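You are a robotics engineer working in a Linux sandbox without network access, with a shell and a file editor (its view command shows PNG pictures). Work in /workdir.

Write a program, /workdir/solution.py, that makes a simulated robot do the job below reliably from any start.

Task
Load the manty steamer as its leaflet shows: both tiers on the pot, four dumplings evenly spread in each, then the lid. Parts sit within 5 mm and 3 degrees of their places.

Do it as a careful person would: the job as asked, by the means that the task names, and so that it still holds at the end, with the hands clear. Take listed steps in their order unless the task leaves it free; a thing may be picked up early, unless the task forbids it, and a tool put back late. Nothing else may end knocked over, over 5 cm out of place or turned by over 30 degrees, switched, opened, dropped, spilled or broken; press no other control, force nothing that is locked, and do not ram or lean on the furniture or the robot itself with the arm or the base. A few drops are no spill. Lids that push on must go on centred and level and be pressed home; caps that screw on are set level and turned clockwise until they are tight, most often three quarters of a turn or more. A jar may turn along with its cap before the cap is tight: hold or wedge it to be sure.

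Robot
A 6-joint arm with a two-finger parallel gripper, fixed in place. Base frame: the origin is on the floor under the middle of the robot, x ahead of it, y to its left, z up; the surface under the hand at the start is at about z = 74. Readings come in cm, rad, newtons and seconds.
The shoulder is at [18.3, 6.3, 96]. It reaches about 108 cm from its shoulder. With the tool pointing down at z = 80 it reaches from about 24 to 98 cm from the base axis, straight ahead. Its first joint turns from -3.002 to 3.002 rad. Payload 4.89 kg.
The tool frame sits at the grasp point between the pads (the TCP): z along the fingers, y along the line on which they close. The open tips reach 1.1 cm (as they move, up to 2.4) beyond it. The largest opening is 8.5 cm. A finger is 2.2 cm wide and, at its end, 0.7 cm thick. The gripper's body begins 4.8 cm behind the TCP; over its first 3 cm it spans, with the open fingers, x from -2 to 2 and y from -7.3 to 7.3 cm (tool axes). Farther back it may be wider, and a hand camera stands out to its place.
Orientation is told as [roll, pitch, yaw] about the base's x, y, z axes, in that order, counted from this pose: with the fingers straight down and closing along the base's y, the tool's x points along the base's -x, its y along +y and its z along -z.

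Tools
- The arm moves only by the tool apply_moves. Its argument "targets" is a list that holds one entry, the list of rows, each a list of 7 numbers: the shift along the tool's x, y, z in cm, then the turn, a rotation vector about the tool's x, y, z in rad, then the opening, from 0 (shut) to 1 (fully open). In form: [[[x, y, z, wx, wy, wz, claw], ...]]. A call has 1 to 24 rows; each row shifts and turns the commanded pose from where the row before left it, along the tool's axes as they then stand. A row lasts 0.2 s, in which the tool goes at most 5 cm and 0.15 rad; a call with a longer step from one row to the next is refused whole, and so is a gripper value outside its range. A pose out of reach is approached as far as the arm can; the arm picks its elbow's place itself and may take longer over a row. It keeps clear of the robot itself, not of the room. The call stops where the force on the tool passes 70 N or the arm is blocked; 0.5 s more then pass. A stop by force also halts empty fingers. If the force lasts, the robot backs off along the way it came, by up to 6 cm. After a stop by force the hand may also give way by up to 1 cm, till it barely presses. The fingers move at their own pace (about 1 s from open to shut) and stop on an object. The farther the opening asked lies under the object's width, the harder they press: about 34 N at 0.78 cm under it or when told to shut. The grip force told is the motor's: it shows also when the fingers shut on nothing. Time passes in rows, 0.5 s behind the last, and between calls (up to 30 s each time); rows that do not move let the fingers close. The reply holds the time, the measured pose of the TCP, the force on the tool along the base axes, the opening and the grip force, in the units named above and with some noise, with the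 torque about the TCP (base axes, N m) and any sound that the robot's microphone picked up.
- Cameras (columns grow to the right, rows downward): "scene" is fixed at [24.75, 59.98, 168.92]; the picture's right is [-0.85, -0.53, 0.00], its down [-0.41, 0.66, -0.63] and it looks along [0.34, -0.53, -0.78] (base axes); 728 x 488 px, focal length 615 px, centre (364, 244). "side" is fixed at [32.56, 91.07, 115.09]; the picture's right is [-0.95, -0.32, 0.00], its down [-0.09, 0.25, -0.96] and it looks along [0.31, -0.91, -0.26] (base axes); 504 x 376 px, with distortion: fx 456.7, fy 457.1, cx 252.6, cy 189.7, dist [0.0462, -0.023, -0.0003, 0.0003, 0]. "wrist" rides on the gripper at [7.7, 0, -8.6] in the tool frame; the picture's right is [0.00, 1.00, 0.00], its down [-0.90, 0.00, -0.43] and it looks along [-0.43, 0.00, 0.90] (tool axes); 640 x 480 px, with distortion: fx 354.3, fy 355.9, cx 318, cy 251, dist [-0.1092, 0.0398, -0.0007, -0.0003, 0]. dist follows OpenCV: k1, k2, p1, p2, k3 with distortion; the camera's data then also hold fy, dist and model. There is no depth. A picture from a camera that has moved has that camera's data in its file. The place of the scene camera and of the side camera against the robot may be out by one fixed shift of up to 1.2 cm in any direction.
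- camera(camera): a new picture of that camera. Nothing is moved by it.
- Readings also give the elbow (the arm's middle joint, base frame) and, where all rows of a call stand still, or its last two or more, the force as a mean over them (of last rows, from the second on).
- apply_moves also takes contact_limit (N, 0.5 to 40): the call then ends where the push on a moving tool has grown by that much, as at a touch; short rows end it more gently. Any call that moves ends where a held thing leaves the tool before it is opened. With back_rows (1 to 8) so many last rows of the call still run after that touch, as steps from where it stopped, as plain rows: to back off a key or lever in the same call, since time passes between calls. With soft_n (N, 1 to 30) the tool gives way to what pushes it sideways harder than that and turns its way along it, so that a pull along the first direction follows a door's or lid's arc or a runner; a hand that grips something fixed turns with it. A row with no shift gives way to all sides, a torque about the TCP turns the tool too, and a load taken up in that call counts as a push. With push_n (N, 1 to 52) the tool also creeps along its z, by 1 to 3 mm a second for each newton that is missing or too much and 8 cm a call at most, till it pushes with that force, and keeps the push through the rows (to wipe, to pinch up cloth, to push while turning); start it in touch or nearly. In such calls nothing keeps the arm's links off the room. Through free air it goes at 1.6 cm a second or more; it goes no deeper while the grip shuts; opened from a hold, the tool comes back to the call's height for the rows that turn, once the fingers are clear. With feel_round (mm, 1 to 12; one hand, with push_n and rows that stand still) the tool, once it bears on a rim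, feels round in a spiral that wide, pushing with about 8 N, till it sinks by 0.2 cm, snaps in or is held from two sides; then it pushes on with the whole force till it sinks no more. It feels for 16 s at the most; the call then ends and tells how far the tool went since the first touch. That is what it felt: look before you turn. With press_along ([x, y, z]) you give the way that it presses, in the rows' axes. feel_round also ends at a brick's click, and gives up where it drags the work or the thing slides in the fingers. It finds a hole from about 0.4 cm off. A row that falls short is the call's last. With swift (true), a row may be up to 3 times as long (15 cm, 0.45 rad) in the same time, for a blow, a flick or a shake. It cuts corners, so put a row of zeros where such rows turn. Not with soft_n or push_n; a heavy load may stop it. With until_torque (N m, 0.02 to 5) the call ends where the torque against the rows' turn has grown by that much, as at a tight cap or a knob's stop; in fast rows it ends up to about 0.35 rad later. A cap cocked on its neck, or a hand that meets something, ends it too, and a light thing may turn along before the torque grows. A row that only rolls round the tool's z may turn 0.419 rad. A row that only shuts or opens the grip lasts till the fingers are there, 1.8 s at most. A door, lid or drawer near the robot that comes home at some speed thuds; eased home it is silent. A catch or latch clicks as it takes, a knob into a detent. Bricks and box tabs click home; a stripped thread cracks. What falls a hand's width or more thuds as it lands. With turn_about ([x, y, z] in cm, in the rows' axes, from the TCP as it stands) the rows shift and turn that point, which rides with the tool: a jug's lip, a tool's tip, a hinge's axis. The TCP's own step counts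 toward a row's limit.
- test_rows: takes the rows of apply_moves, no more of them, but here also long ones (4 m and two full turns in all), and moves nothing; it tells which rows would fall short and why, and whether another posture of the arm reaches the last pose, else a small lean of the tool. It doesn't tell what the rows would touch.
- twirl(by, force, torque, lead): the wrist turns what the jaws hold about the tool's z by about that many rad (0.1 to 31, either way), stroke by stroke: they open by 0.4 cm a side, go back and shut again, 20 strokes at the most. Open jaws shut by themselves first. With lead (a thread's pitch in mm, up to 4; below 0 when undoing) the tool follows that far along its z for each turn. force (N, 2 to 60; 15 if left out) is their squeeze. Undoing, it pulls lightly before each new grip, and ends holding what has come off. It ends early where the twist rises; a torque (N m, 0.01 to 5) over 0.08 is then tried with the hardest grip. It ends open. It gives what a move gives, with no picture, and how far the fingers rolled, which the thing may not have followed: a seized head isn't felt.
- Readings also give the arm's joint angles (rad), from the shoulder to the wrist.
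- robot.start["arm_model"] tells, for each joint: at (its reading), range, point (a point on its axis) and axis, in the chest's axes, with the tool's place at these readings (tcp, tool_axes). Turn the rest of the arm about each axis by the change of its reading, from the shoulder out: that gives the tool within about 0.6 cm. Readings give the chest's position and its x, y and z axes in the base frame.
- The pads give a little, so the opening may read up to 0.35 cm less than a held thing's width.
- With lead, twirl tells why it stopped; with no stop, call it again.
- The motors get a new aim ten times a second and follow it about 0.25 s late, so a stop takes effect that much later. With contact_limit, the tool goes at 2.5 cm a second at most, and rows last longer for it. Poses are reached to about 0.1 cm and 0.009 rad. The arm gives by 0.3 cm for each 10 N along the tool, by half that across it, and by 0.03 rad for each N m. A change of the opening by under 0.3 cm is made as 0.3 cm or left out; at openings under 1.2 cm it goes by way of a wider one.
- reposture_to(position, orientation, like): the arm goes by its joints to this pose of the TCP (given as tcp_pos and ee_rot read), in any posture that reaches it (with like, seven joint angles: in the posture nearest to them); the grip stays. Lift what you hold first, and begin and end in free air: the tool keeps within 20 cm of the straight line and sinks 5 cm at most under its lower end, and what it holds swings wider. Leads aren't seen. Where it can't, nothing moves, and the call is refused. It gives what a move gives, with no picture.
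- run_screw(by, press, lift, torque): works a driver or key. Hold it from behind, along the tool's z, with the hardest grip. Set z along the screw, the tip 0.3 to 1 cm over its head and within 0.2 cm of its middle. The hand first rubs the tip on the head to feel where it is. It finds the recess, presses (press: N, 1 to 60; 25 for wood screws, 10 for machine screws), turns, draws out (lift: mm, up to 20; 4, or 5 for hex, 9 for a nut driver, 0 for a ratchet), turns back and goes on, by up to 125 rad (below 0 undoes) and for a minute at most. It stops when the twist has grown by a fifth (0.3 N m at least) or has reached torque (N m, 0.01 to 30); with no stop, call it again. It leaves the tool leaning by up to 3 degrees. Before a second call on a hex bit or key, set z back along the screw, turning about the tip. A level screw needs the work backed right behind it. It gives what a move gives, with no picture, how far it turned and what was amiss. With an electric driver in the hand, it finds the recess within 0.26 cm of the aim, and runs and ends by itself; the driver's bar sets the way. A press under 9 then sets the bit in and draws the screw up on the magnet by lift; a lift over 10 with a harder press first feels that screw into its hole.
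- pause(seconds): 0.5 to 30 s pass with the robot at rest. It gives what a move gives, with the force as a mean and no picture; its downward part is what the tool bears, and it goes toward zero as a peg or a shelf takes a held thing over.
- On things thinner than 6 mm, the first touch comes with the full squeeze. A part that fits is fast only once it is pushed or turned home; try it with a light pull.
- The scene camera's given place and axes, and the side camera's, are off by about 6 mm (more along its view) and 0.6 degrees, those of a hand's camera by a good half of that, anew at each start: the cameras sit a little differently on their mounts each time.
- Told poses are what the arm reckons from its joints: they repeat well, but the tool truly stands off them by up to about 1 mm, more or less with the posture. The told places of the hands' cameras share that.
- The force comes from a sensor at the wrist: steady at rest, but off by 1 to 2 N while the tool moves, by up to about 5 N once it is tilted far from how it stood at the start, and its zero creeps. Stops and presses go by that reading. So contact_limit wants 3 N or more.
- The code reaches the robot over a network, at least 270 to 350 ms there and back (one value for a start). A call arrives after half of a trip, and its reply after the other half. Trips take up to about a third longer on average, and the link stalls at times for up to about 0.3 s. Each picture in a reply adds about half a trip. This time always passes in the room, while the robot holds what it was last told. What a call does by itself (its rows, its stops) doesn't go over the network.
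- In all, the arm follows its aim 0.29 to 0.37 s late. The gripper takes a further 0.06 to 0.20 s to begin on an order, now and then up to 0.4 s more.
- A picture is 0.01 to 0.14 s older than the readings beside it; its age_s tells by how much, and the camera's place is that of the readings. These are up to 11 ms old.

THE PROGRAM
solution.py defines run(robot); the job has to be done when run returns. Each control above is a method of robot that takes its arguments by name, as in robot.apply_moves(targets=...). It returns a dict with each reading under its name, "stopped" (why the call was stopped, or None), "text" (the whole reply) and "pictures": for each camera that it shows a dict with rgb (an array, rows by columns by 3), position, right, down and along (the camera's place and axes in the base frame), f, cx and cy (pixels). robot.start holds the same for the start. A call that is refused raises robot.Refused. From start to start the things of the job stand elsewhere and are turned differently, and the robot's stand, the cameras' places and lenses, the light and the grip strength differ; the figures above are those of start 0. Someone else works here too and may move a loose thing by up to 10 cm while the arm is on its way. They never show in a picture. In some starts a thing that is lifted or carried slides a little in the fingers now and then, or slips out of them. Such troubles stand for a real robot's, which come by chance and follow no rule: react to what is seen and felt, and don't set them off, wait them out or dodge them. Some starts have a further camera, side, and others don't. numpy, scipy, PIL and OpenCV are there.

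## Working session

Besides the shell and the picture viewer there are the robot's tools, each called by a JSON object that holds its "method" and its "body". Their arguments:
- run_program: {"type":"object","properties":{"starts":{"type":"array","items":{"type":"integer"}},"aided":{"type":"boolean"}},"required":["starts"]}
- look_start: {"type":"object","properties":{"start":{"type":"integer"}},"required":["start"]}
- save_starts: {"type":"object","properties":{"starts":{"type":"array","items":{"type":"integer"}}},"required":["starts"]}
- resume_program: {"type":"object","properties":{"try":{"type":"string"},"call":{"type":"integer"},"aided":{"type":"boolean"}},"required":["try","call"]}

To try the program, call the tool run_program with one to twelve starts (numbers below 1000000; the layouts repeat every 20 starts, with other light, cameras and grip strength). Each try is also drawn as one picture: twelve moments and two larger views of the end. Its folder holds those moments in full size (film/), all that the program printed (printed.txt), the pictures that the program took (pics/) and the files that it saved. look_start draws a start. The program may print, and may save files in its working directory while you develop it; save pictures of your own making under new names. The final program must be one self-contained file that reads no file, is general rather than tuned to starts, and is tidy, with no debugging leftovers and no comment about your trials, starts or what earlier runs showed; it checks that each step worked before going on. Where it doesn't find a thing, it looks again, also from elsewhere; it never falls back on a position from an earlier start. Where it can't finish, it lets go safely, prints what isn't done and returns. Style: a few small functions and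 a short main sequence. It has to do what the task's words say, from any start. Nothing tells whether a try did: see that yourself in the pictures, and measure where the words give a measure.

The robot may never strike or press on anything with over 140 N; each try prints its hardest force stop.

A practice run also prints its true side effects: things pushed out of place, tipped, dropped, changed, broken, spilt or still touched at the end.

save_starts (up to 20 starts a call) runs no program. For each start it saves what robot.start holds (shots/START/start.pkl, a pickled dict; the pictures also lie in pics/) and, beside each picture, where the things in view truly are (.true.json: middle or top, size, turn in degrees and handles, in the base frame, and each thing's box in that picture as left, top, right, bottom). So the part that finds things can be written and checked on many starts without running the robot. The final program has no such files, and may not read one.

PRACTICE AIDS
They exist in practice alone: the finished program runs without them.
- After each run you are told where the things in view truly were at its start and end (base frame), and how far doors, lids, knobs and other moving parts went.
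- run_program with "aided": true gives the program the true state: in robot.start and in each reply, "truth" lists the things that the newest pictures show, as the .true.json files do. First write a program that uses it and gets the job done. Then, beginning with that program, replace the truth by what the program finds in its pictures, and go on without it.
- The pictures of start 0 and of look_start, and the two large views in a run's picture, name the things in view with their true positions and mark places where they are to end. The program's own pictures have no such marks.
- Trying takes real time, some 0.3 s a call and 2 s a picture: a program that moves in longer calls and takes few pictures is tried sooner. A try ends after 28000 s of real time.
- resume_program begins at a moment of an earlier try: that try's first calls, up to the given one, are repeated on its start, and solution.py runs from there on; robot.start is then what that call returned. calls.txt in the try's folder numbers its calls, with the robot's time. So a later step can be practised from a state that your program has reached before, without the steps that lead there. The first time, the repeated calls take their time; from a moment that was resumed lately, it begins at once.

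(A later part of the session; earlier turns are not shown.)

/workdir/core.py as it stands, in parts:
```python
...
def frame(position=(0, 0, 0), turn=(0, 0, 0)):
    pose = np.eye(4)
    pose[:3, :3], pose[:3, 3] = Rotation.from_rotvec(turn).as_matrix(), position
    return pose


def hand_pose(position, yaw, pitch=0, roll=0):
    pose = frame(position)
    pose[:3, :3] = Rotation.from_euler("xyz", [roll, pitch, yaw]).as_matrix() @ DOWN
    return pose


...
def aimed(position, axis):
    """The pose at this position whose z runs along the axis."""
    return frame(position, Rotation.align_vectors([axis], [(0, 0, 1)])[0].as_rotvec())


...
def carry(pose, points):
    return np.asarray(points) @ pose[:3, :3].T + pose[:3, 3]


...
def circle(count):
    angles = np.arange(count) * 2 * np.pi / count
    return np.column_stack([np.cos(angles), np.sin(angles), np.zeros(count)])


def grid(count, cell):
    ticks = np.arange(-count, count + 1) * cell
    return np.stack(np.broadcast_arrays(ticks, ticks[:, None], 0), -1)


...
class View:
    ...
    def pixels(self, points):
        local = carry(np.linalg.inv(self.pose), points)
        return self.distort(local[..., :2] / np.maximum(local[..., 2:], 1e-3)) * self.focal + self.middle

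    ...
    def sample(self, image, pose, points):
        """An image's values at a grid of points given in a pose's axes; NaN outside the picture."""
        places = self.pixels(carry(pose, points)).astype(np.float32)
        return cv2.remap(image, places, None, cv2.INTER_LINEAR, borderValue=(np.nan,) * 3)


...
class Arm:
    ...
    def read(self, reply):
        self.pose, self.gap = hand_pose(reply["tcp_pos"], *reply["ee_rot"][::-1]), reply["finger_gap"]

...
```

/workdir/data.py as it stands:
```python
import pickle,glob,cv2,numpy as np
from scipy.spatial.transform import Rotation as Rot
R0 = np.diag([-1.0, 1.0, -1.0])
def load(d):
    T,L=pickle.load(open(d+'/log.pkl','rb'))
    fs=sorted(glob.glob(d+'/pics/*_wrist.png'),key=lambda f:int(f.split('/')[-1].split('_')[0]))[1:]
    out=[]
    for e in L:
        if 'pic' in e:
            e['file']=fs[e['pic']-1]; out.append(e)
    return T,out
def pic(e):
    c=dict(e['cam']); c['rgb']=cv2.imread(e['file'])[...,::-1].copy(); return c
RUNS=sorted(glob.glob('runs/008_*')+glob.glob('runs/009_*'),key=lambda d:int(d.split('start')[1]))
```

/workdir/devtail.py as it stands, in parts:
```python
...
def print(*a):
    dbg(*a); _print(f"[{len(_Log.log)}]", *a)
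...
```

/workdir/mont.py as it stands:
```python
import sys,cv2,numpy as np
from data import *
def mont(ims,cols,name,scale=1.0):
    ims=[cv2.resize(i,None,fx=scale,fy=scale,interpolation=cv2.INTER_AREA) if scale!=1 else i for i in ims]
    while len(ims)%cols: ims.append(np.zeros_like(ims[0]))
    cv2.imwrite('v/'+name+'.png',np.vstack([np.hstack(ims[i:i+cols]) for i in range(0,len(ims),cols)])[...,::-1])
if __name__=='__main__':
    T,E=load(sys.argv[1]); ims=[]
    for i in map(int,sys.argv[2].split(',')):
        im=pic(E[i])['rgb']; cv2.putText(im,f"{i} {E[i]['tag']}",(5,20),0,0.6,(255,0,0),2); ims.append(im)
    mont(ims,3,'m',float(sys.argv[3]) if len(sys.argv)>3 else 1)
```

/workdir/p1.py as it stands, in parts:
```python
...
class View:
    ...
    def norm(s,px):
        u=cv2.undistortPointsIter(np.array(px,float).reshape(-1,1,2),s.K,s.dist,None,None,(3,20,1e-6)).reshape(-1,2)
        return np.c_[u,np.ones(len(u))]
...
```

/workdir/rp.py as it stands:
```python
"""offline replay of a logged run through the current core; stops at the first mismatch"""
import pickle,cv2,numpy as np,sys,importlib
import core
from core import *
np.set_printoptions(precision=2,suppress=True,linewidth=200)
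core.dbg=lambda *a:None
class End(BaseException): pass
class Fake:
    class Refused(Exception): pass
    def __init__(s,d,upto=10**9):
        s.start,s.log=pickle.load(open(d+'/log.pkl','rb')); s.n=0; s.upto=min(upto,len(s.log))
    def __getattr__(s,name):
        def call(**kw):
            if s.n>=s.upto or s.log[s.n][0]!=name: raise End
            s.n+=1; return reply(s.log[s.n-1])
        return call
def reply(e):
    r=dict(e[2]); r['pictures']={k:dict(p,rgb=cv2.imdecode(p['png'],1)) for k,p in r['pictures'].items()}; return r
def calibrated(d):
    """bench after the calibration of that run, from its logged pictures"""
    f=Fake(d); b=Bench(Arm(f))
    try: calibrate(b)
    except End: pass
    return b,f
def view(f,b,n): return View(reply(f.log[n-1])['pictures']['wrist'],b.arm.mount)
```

```bash
cd /workdir && cat > t2.py <<'EOF'
from rp import *
E=[]
for d in ('runs/013_start23','runs/013_start27','runs/013_start25','runs/013_start28'):
    st,log=pickle.load(open(d+'/log.pkl','rb'))
    P=lambda r: hand_pose(r['tcp_pos'],*r['ee_rot'][::-1])
    C=P(st); k=0
    for i,(n,kw,r) in enumerate(log[:52]):
        if n!='apply_moves': continue
        C0=C.copy()
        for row in kw['targets'][0]: C=C@frame(row[:3],row[3:6])
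        M=P(r)
        if 'out of reach' in r['text']: C=M.copy(); print('resync',r['text'][-300:])
        elif r['stopped']:
            way=C[:3,3]-C0[:3,3]; way/=np.linalg.norm(way)
            C[:3,3]+=way*((M[:3,3]-C[:3,3])@way)
        if d[-2:] in('27','25'): print(i+1,M[:3,3]-C[:3,3],np.degrees(Rotation.from_matrix(M[:3,:3]@C[:3,:3].T).as_rotvec()),'moved',C[:3,3]-C0[:3,3],bool(r['stopped']))
EOF
python3 t2.py
cat > t.py <<'EOF'
from rp import *
from mont import mont
b,f=calibrated('runs/013_start28')
ims=[]
for n in (85,88):
    v=view(f,b,n); g=frame((55,-30.8,76.9))
    cut=aimed(g[:3,3],v.eye-g[:3,3]); G=grid(150,0.025)
    ims.append(np.nan_to_num(v.sample(v.rgb,cut,G)).astype(np.uint8))
    for im,lo,hi in ((v.hue,-0.4,0.9),(v.grey,3.5,5.5)):
        a=np.clip((np.nan_to_num(v.sample(im,cut,G))-lo)/(hi-lo)*255,0,255).astype(np.uint8); ims.append(np.dstack([a]*3))
    spokes, radii = circle(48), np.arange(1.2, 3.2, 0.03)
    hue = cv2.GaussianBlur(v.sample(v.hue, cut, spokes[:, None] * radii[:, None]), (15, 1), 2.5)
    steps = np.nan_to_num(np.abs(hue[:, 8:] - hue[:, :-8]))
    for p in spokes*radii[4+steps.argmax(1),None]: cv2.circle(ims[-3],(int(p[0]/0.025+150),int(p[1]/0.025+150)),2,(255,0,0),-1)
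mont(ims,3,'m')
EOF
python3 t.py
```

```text
resync 117.8]
out of reach, approached as far as the arm can: row 5 (row 5: joint 3 at its end (1 is at the shoulder); short by 1.9 cm and 0.0 rad)
joints allow a turn about the tool's z of: [2.793, -3.142]
chest position: [-0.01, 0.01, 96.01]
chest axes: [[1.0, 0.0, 0.0], [0.0, 1.0, 0.0], [0.0, 0.0, 1.0]]
resync 17.89]
out of reach, approached as far as the arm can: row 1 (row 1: joint 3 at its end (1 is at the shoulder); short by 2.6 cm and 0.0 rad)
joints allow a turn about the tool's z of: [2.793, -3.142]
chest position: [-0.01, 0.01, 96.01]
chest axes: [[1.0, 0.0, 0.0], [0.0, 1.0, 0.0], [0.0, 0.0, 1.0]]
resync 18.11]
out of reach, approached as far as the arm can: row 1 (row 1: joint 3 at its end (1 is at the shoulder); short by 2.4 cm and 0.0 rad)
joints allow a turn about the tool's z of: [2.793, -3.142]
chest position: [-0.01, 0.01, 96.01]
chest axes: [[1.0, 0.0, 0.0], [0.0, 1.0, 0.0], [0.0, 0.0, 1.0]]
1 [ 0.01 -0.01  0.02] [0.   0.   0.11] moved [-7.13  1.89 16.74] False
3 [-0.07 -0.01  0.  ] [-0.01  0.01  0.1 ] moved [ -0.08 -29.96  -0.03] False
5 [-0.09  0.02 -0.01] [ 0.15  0.01 -0.06] moved [ -0.01 -30.04   0.04] False
7 [ 0.02 -0.01 -0.01] [ 0.18  0.02 -0.29] moved [  5.99  56.46 -26.23] False
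9 [ 0.02 -0.01 -0.02] [ 0.06 -0.21  0.11] moved [ 5.43 -0.54  1.17] False
11 [-0.04 -0.06 -0.07] [ 0.14  0.07 -0.05] moved [-6.88 -0.54  1.21] False
13 [-0.08 -0.05 -0.03] [-0.39  0.02 -0.07] moved [ 6.67  3.11 -1.2 ] False
14 [-0.1  -0.04 -0.02] [-0.28 -0.03 -0.07] moved [0. 0. 0.] False
16 [-0.06 -0.02 -0.05] [0.14 0.02 0.11] moved [-3.69  4.61 -0.17] False
18 [0.01 0.02 0.03] [-0.23 -0.09 -0.12] moved [-7.43 -3.03 25.19] False
20 [-0.09 -0.04  0.01] [-0.08  0.04 -0.21] moved [ -0.03 -30.09  -0.16] False
22 [-0.09 -0.09  0.03] [ 0.02 -0.11  0.13] moved [  0.17 -29.94   0.04] False
24 [-0.08 -0.1   0.02] [ 0.02  0.08 -0.23] moved [ 22.82  29.54 -17.23] False
26 [-0.08 -0.07 -0.02] [-0.01  0.28  0.12] moved [ 3.88 26.3  -7.95] False
29 [-0.09 -0.06  0.04] [0.03 0.1  0.15] moved [-7.02 -7.43 -7.46] False
31 [-0.1  -0.12  0.02] [ 0.01 -0.21 -0.22] moved [ 0.11 -0.04 -6.46] False
32 [-0.1  -0.12  0.03] [ 0.1  -0.28 -0.22] moved [0. 0. 0.] False
34 [-0.1  -0.03  0.06] [-0.08 -0.09 -0.15] moved [  3.03 -20.45  11.04] False
36 [-0.08 -0.05 -0.04] [-0.05  0.18  0.09] moved [ 3.53 -5.04 -0.66] False
37 [-0.06 -0.07  0.03] [-0.08 -0.04 -0.2 ] moved [ 0.07 -0.06 -2.09] False
38 [-0.03 -0.11 -0.  ] [ 0.12 -0.1  -0.49] moved [-0.01  0.01 -0.77] True
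39 [-0.08 -0.03 -0.01] [ 0.12 -0.1  -0.03] moved [0. 0. 0.] False
40 [-0.11 -0.03 -0.  ] [ 0.08 -0.13 -0.03] moved [0.01 0.01 5.  ] False
41 [-0.06 -0.04 -0.04] [-0.03 -0.1  -0.31] moved [-4.45  6.91 12.84] False
43 [-0.08 -0.04 -0.07] [-0.06 -0.08 -0.48] moved [ 0.87 -0.22  1.21] False
45 [-0.14  0.05  0.05] [-0.22 -0.05 -0.32] moved [-21.48 -19.2  -13.92] False
48 [-0.15  0.03 -0.04] [-0.11 -0.07 -0.15] moved [-4.33  3.67 -7.2 ] False
50 [-0.12 -0.   -0.04] [-0.01  0.01 -0.03] moved [ 0.04  0.02 -6.59] False
51 [-0.12  0.01 -0.  ] [-0.08  0.1  -0.03] moved [0. 0. 0.] False
1 [-0.03  0.02  0.  ] [ 0.   -0.11 -0.  ] moved [-7.79  6.25  8.47] False
3 [-0.01 -0.01 -0.03] [ 0.01 -0.22  0.02] moved [  0.03 -30.01   0.03] False
5 [ 0.03  0.01 -0.02] [-0.11  0.02  0.04] moved [ -0.04 -29.97   0.01] False
7 [-0.03  0.02  0.05] [-0.02  0.1  -0.1 ] moved [ 10.62  60.34 -24.75] False
9 [-0.02  0.01  0.01] [0.11 0.28 0.1 ] moved [ 5.19 -0.27  0.73] False
11 [-0.02 -0.02  0.05] [-0.14 -0.05 -0.15] moved [-6.7  -1.01  1.23] False
13 [-0.05 -0.05  0.04] [0.04 0.23 0.16] moved [ 6.    3.65 -1.24] False
14 [-0.05 -0.05  0.04] [0.04 0.23 0.05] moved [0. 0. 0.] False
16 [ 0.01 -0.03  0.02] [ 0.06  0.01 -0.18] moved [-3.57  4.43 -0.26] False
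18 [-0.03 -0.02  0.03] [-0.16 -0.13  0.01] moved [-11.53  -7.19  24.27] False
20 [ 0.   -0.1   0.06] [-0.04  0.2   0.13] moved [  0.02 -29.95  -0.11] False
22 [-0.03 -0.06  0.04] [-0.06  0.06 -0.13] moved [ -0.11 -29.94  -0.  ] False
24 [-0.01 -0.09 -0.02] [ 0.14 -0.06  0.09] moved [ 21.96  33.1  -17.22] False
26 [-0.05  0.01  0.04] [0.07 0.07 0.21] moved [-11.41  26.81  -8.04] False
29 [-0.   -0.06  0.06] [0.06 0.45 0.1 ] moved [-6.63 -7.88 -7.37] False
31 [ 0.   -0.09  0.04] [0.21 0.23 0.07] moved [ 0.01  0.13 -6.44] False
32 [ 0.   -0.1   0.06] [ 0.35  0.14 -0.1 ] moved [0. 0. 0.] False
34 [ 0.   -0.06 -0.02] [-0.11  0.26  0.02] moved [ 14.81 -20.84  11.19] False
36 [ 0.    0.01 -0.04] [-0.23  0.17  0.13] moved [-3.63 -5.07 -0.7 ] False
37 [ 0.03 -0.05  0.01] [-0.16  0.01 -0.2 ] moved [ 0.05 -0.09 -2.11] False
38 [ 0.02 -0.05 -0.  ] [-0.01 -0.07 -0.13] moved [-0.02  0.03 -0.8 ] True
39 [ 0.01 -0.06 -0.02] [-0.01 -0.07 -0.13] moved [0. 0. 0.] False
40 [-0.   -0.03 -0.01] [-0.01 -0.07 -0.13] moved [ 0.01 -0.    5.  ] False
41 [ 0.01 -0.03  0.04] [0.18 0.01 0.01] moved [ 6.04  6.97 12.74] False
43 [ 0.02 -0.04 -0.01] [-0.06  0.2  -0.26] moved [ 0.89 -0.34  1.18] False
45 [-0.01 -0.02 -0.01] [-0.12  0.29  0.04] moved [-10.35 -18.99 -14.04] False
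48 [-0.04 -0.04  0.03] [ 0.14 -0.02  0.04] moved [-4.84  2.7  -7.11] False
50 [-0.1  -0.05  0.05] [0.05 0.11 0.08] moved [ 0.04 -0.02 -6.6 ] False
51 [-0.1  -0.05  0.01] [0.02 0.06 0.08] moved [0. 0. 0.] False
resync 119.0]
out of reach, approached as far as the arm can: row 5 (row 5: joint 3 at its end (1 is at the shoulder); short by 0.6 cm and 0.0 rad)
joints allow a turn about the tool's z of: [2.793, -3.142]
chest position: [0.01, -0.01, 96.01]
chest axes: [[1.0, 0.0, 0.0], [0.0, 1.0, 0.0], [0.0, 0.0, 1.0]]
resync 18.49]
out of reach, approached as far as the arm can: row 1 (row 1: joint 3 at its end (1 is at the shoulder); short by 2.0 cm and 0.0 rad)
joints allow a turn about the tool's z of: [2.793, -3.142]
chest position: [0.01, -0.01, 96.01]
chest axes: [[1.0, 0.0, 0.0], [0.0, 1.0, 0.0], [0.0, 0.0, 1.0]]
resync 18.69]
out of reach, approached as far as the arm can: row 1 (row 1: joint 3 at its end (1 is at the shoulder); short by 4.0 cm and 0.0 rad)
joints allow a turn about the tool's z of: [2.793, -3.142]
chest position: [0.01, -0.01, 96.01]
chest axes: [[1.0, 0.0, 0.0], [0.0, 1.0, 0.0], [0.0, 0.0, 1.0]]
```

View /workdir/v/m.png

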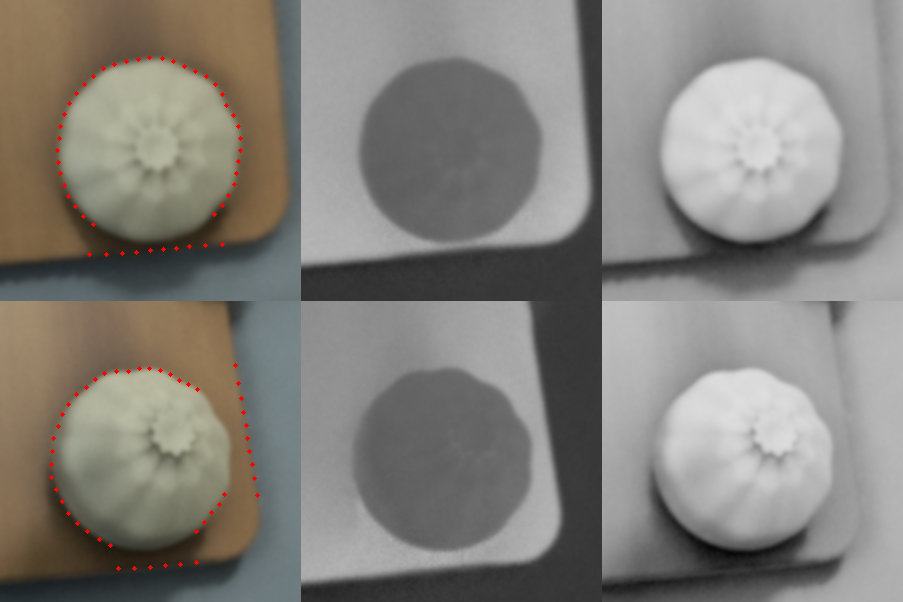

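```bash
cd /workdir && grep -n -B6 -A0 "fingers were stopped" runs/013_start25/log.txt | cut -c1-200; cat > lm.py <<'EOF'
"""python3 lm.py run calls [scale] [cols]: montage of the logged pictures at these call numbers"""
import sys,pickle,cv2
from mont import mont
st,log=pickle.load(open(sys.argv[1]+'/log.pkl','rb')); ims=[]
for i in map(int,sys.argv[2].split(',')):
    im=cv2.imdecode(list(log[i-1][2]['pictures'].values())[0]['png'],1); cv2.putText(im,str(i),(5,20),0,0.7,(255,0,0),2); ims.append(im)
mont(ims,int(sys.argv[4]) if len(sys.argv)>4 else min(3,len(ims)),'m',float(sys.argv[3]) if len(sys.argv)>3 else 1)
EOF
python3 lm.py runs/013_start25 202,205,232,235 0.9 2
```

```text
211-201 fill>locate>look_at>travel>move n=18 t=402.6 p=[61.61, -62.11, 110.0] r=[  0.   -0.1 -44.8] gap=6.01 F=[0.4, -0.2, -0.5] M=[0.03, 0.07, -0.01] TEXT: t: 402.6 tcp_pos: [61.61, -62.11, 110.0] ee
212-202 fill>locate>look_at>look
213-203 fill>pick_dumpling>choose>reaches
214-204 fill>pick_dumpling>pick>travel>move n=23 t=409.7 p=[56.15, -62.51, 83.82] r=[ -0.1 -19.9  49.9] gap=6.01 F=[0.6, -0.8, 0.8] M=[0.05, 0.08, 0.06]
215-205 fill>pick_dumpling>pick>look
216-206 fill>pick_dumpling>pick>take>feel n=4 t=414.6 p=[57.71, -60.73, 77.25] r=[  0.  -19.8  49.9] gap=6.05 F=[-0.1, -0.8, 0.6] M=[0.05, -0.01, 0.03] STOP: stopped in row 4: the force on the tool ch
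217:   # Trying again: the fingers were stopped on the way to the dumpling.
--
245-231 fill>locate>look_at>travel>move n=18 t=471.9 p=[61.55, -62.33, 109.8] r=[  0.   -0.2 -45. ] gap=6.01 F=[-0.2, 0.2, -0.2] M=[-0.03, -0.02, -0.01] TEXT: t: 471.9 tcp_pos: [61.55, -62.33, 109.8] 
246-232 fill>locate>look_at>look
247-233 fill>pick_dumpling>choose>reaches
248-234 fill>pick_dumpling>pick>travel>move n=12 t=476.9 p=[58.39, -60.47, 84.3] r=[ -0.1   5.2 -20. ] gap=6.01 F=[0.1, -0.1, 0.0] M=[-0.01, 0.04, -0.03]
249-235 fill>pick_dumpling>pick>look
250-236 fill>pick_dumpling>pick>take>feel n=4 t=481.7 p=[58.06, -60.31, 77.13] r=[ -0.1   5.2 -20. ] gap=6.01 F=[0.0, -0.1, -0.1] M=[-0.01, 0.01, -0.02] STOP: stopped in row 4: the force on the tool c
251:   # Trying again: the fingers were stopped on the way to the dumpling.
```

View /workdir/v/m.png

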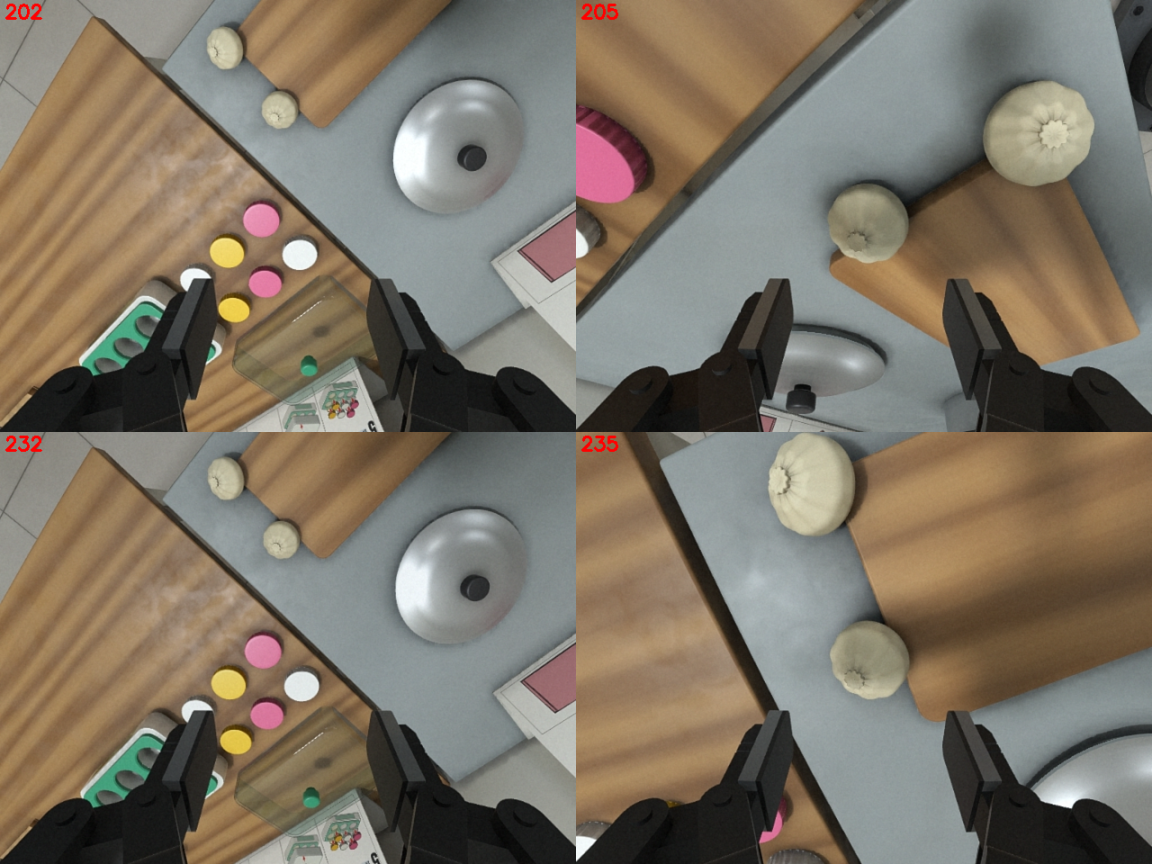

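```bash
cd /workdir && cat > t.py <<'EOF'
from rp import *
b,f=calibrated('runs/013_start23')
L=open('runs/013_start23/log.txt').read().split('\n')
for l in L[-22:]: print(l[:170])
v=view(f,b,2); hand=v.told@np.linalg.inv(b.arm.camera)
for up in (3.5,8,12):
    print('up',up)
    for x in (0,4,8,12):
        row=[]
        for y in (0,6,9,12,15,18):
            P=circle(120)*9+(x,y,5+0.37+up)
            eye=np.array([7.7,0,-8.6]); Q=eye+(P-eye)*((5+8.6)/(P[:,2:]+8.6))
            px=v.pixels(carry(hand,P))
            ok=(np.hypot(Q[:,0],Q[:,1])>9.6)&(px[:,0]>12)&(px[:,0]<628)&(px[:,1]>12)&(px[:,1]<330)
            row.append(ok.mean())
        print(' x',x,np.array(row))
EOF
python3 t.py; python3 lm.py runs/013_start23 $(grep "put_cover>look" runs/013_start23/log.txt | cut -d' ' -f1 | tr '\n' ',' | sed 's/,$//') 0.8
```

```text
236 cover>fill>locate>look_at>look
   # fill 0.06/1 0.10/1 0.29/2 0.05/1
237 cover>locate>look_at>travel>move n=13 t=490.6 p=[75.54, -44.36, 95.95] r=[  0.3   0.  -30. ] gap=6.0 F=[-0.4, 0.4, 1.7] M=[-0.05, -0.06, 0.01]
238 cover>locate>look_at>look
239 cover>move_cover>choose>reaches
240 cover>move_cover>pick>travel>move n=9 t=494.5 p=[74.34, -43.67, 86.76] r=[ -0.2  -0.1 -60.2] gap=6.0 F=[-0.4, -0.1, 1.6] M=[0.02, -0.07, 0.03]
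241 cover>move_cover>pick>look
242 cover>move_cover>pick>take>feel n=4 t=498.6 p=[74.36, -43.61, 80.21] r=[ -0.2  -0.1 -60.2] gap=6.0 F=[-0.4, 0.2, 1.0] M=[-0.02, -0.07, 0.02]
243 cover>move_cover>pick>take>grip n=1 t=500.4 p=[74.36, -43.62, 80.22] r=[  0.1   0.  -60.2] gap=3.19 F=[-0.5, 0.3, 0.9] M=[-0.02, -0.1, 0.02]
244 cover>move_cover>put_cover>choose>reaches
245 cover>move_cover>put_cover>travel>move n=19 t=505.5 p=[69.86, -15.64, 100.45] r=[  0.    0.1 -28.8] gap=3.19 F=[-0.2, -0.1, -1.0] M=[0.01, -0.03, 0.01]
246 cover>move_cover>put_cover>look
247 cover>move_cover>put_cover>move n=2 t=507.7 p=[69.82, -15.72, 99.9] r=[  0.    0.1 -28.8] gap=3.19 F=[-0.5, 0.2, -0.4] M=[-0.02, -0.08, 0.02]
248 cover>move_cover>put_cover>set_down>feel n=2 t=509.6 p=[69.77, -15.66, 97.69] r=[  0.    0.1 -28.8] gap=3.19 F=[-0.5, 0.4, -0.6] M=[-0.05, -0.08, 0.01]
249 cover>move_cover>put_cover>set_down>feel n=8 t=511.9 p=[69.84, -15.71, 96.91] r=[  0.    0.1 -28.7] gap=3.19 F=[0.0, 0.6, 0.9] M=[-0.09, -0.06, 0.03] STOP: stopped in
250 cover>move_cover>put_cover>set_down>grip n=1 t=513.7 p=[69.84, -15.71, 96.91] r=[  0.    0.1 -28.8] gap=6.0 F=[-0.3, 0.4, 1.1] M=[-0.07, -0.04, 0.01]
251 cover>move_cover>put_cover>set_down>move n=3 t=515.3 p=[69.84, -15.71, 101.94] r=[  0.    0.  -28.7] gap=6.0 F=[-0.4, 0.1, 0.1] M=[-0.01, -0.06, 0.0]
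252 cover>look_at>travel>move n=8 t=517.9 p=[70.67, -15.84, 114.33] r=[  0.1  -0.1 -12.4] gap=6.0 F=[-1.1, 0.4, 0.6] M=[-0.05, -0.16, 0.01]
253 cover>look_at>look
   # cover [ 0.94  0.05 -0.03  0.14 88.56]
254 withdraw>move n=2 t=520.0 p=[70.66, -15.84, 114.33] r=[  0.1  -0.1 -12.4] gap=6.0 F=[-1.2, 0.4, 0.4] M=[-0.04, -0.17, 0.01]

up 3.5
 x 0 [0.   0.39 0.31 0.17 0.11 0.11]
 x 4 [0.17 0.27 0.16 0.17 0.19 0.23]
 x 8 [0.15 0.15 0.12 0.12 0.13 0.21]
 x 12 [0.12 0.12 0.09 0.1  0.15 0.2 ]
up 8
 x 0 [0.   0.24 0.4  0.51 0.34 0.32]
 x 4 [0.12 0.22 0.3  0.2  0.2  0.23]
 x 8 [0.13 0.17 0.22 0.13 0.15 0.19]
 x 12 [0.1  0.14 0.16 0.14 0.16 0.28]
up 12
 x 0 [0.   0.   0.29 0.42 0.52 0.38]
 x 4 [0.1  0.2  0.28 0.36 0.31 0.25]
 x 8 [0.1  0.16 0.2  0.26 0.18 0.2 ]
 x 12 [0.11 0.12 0.17 0.18 0.17 0.22]
```

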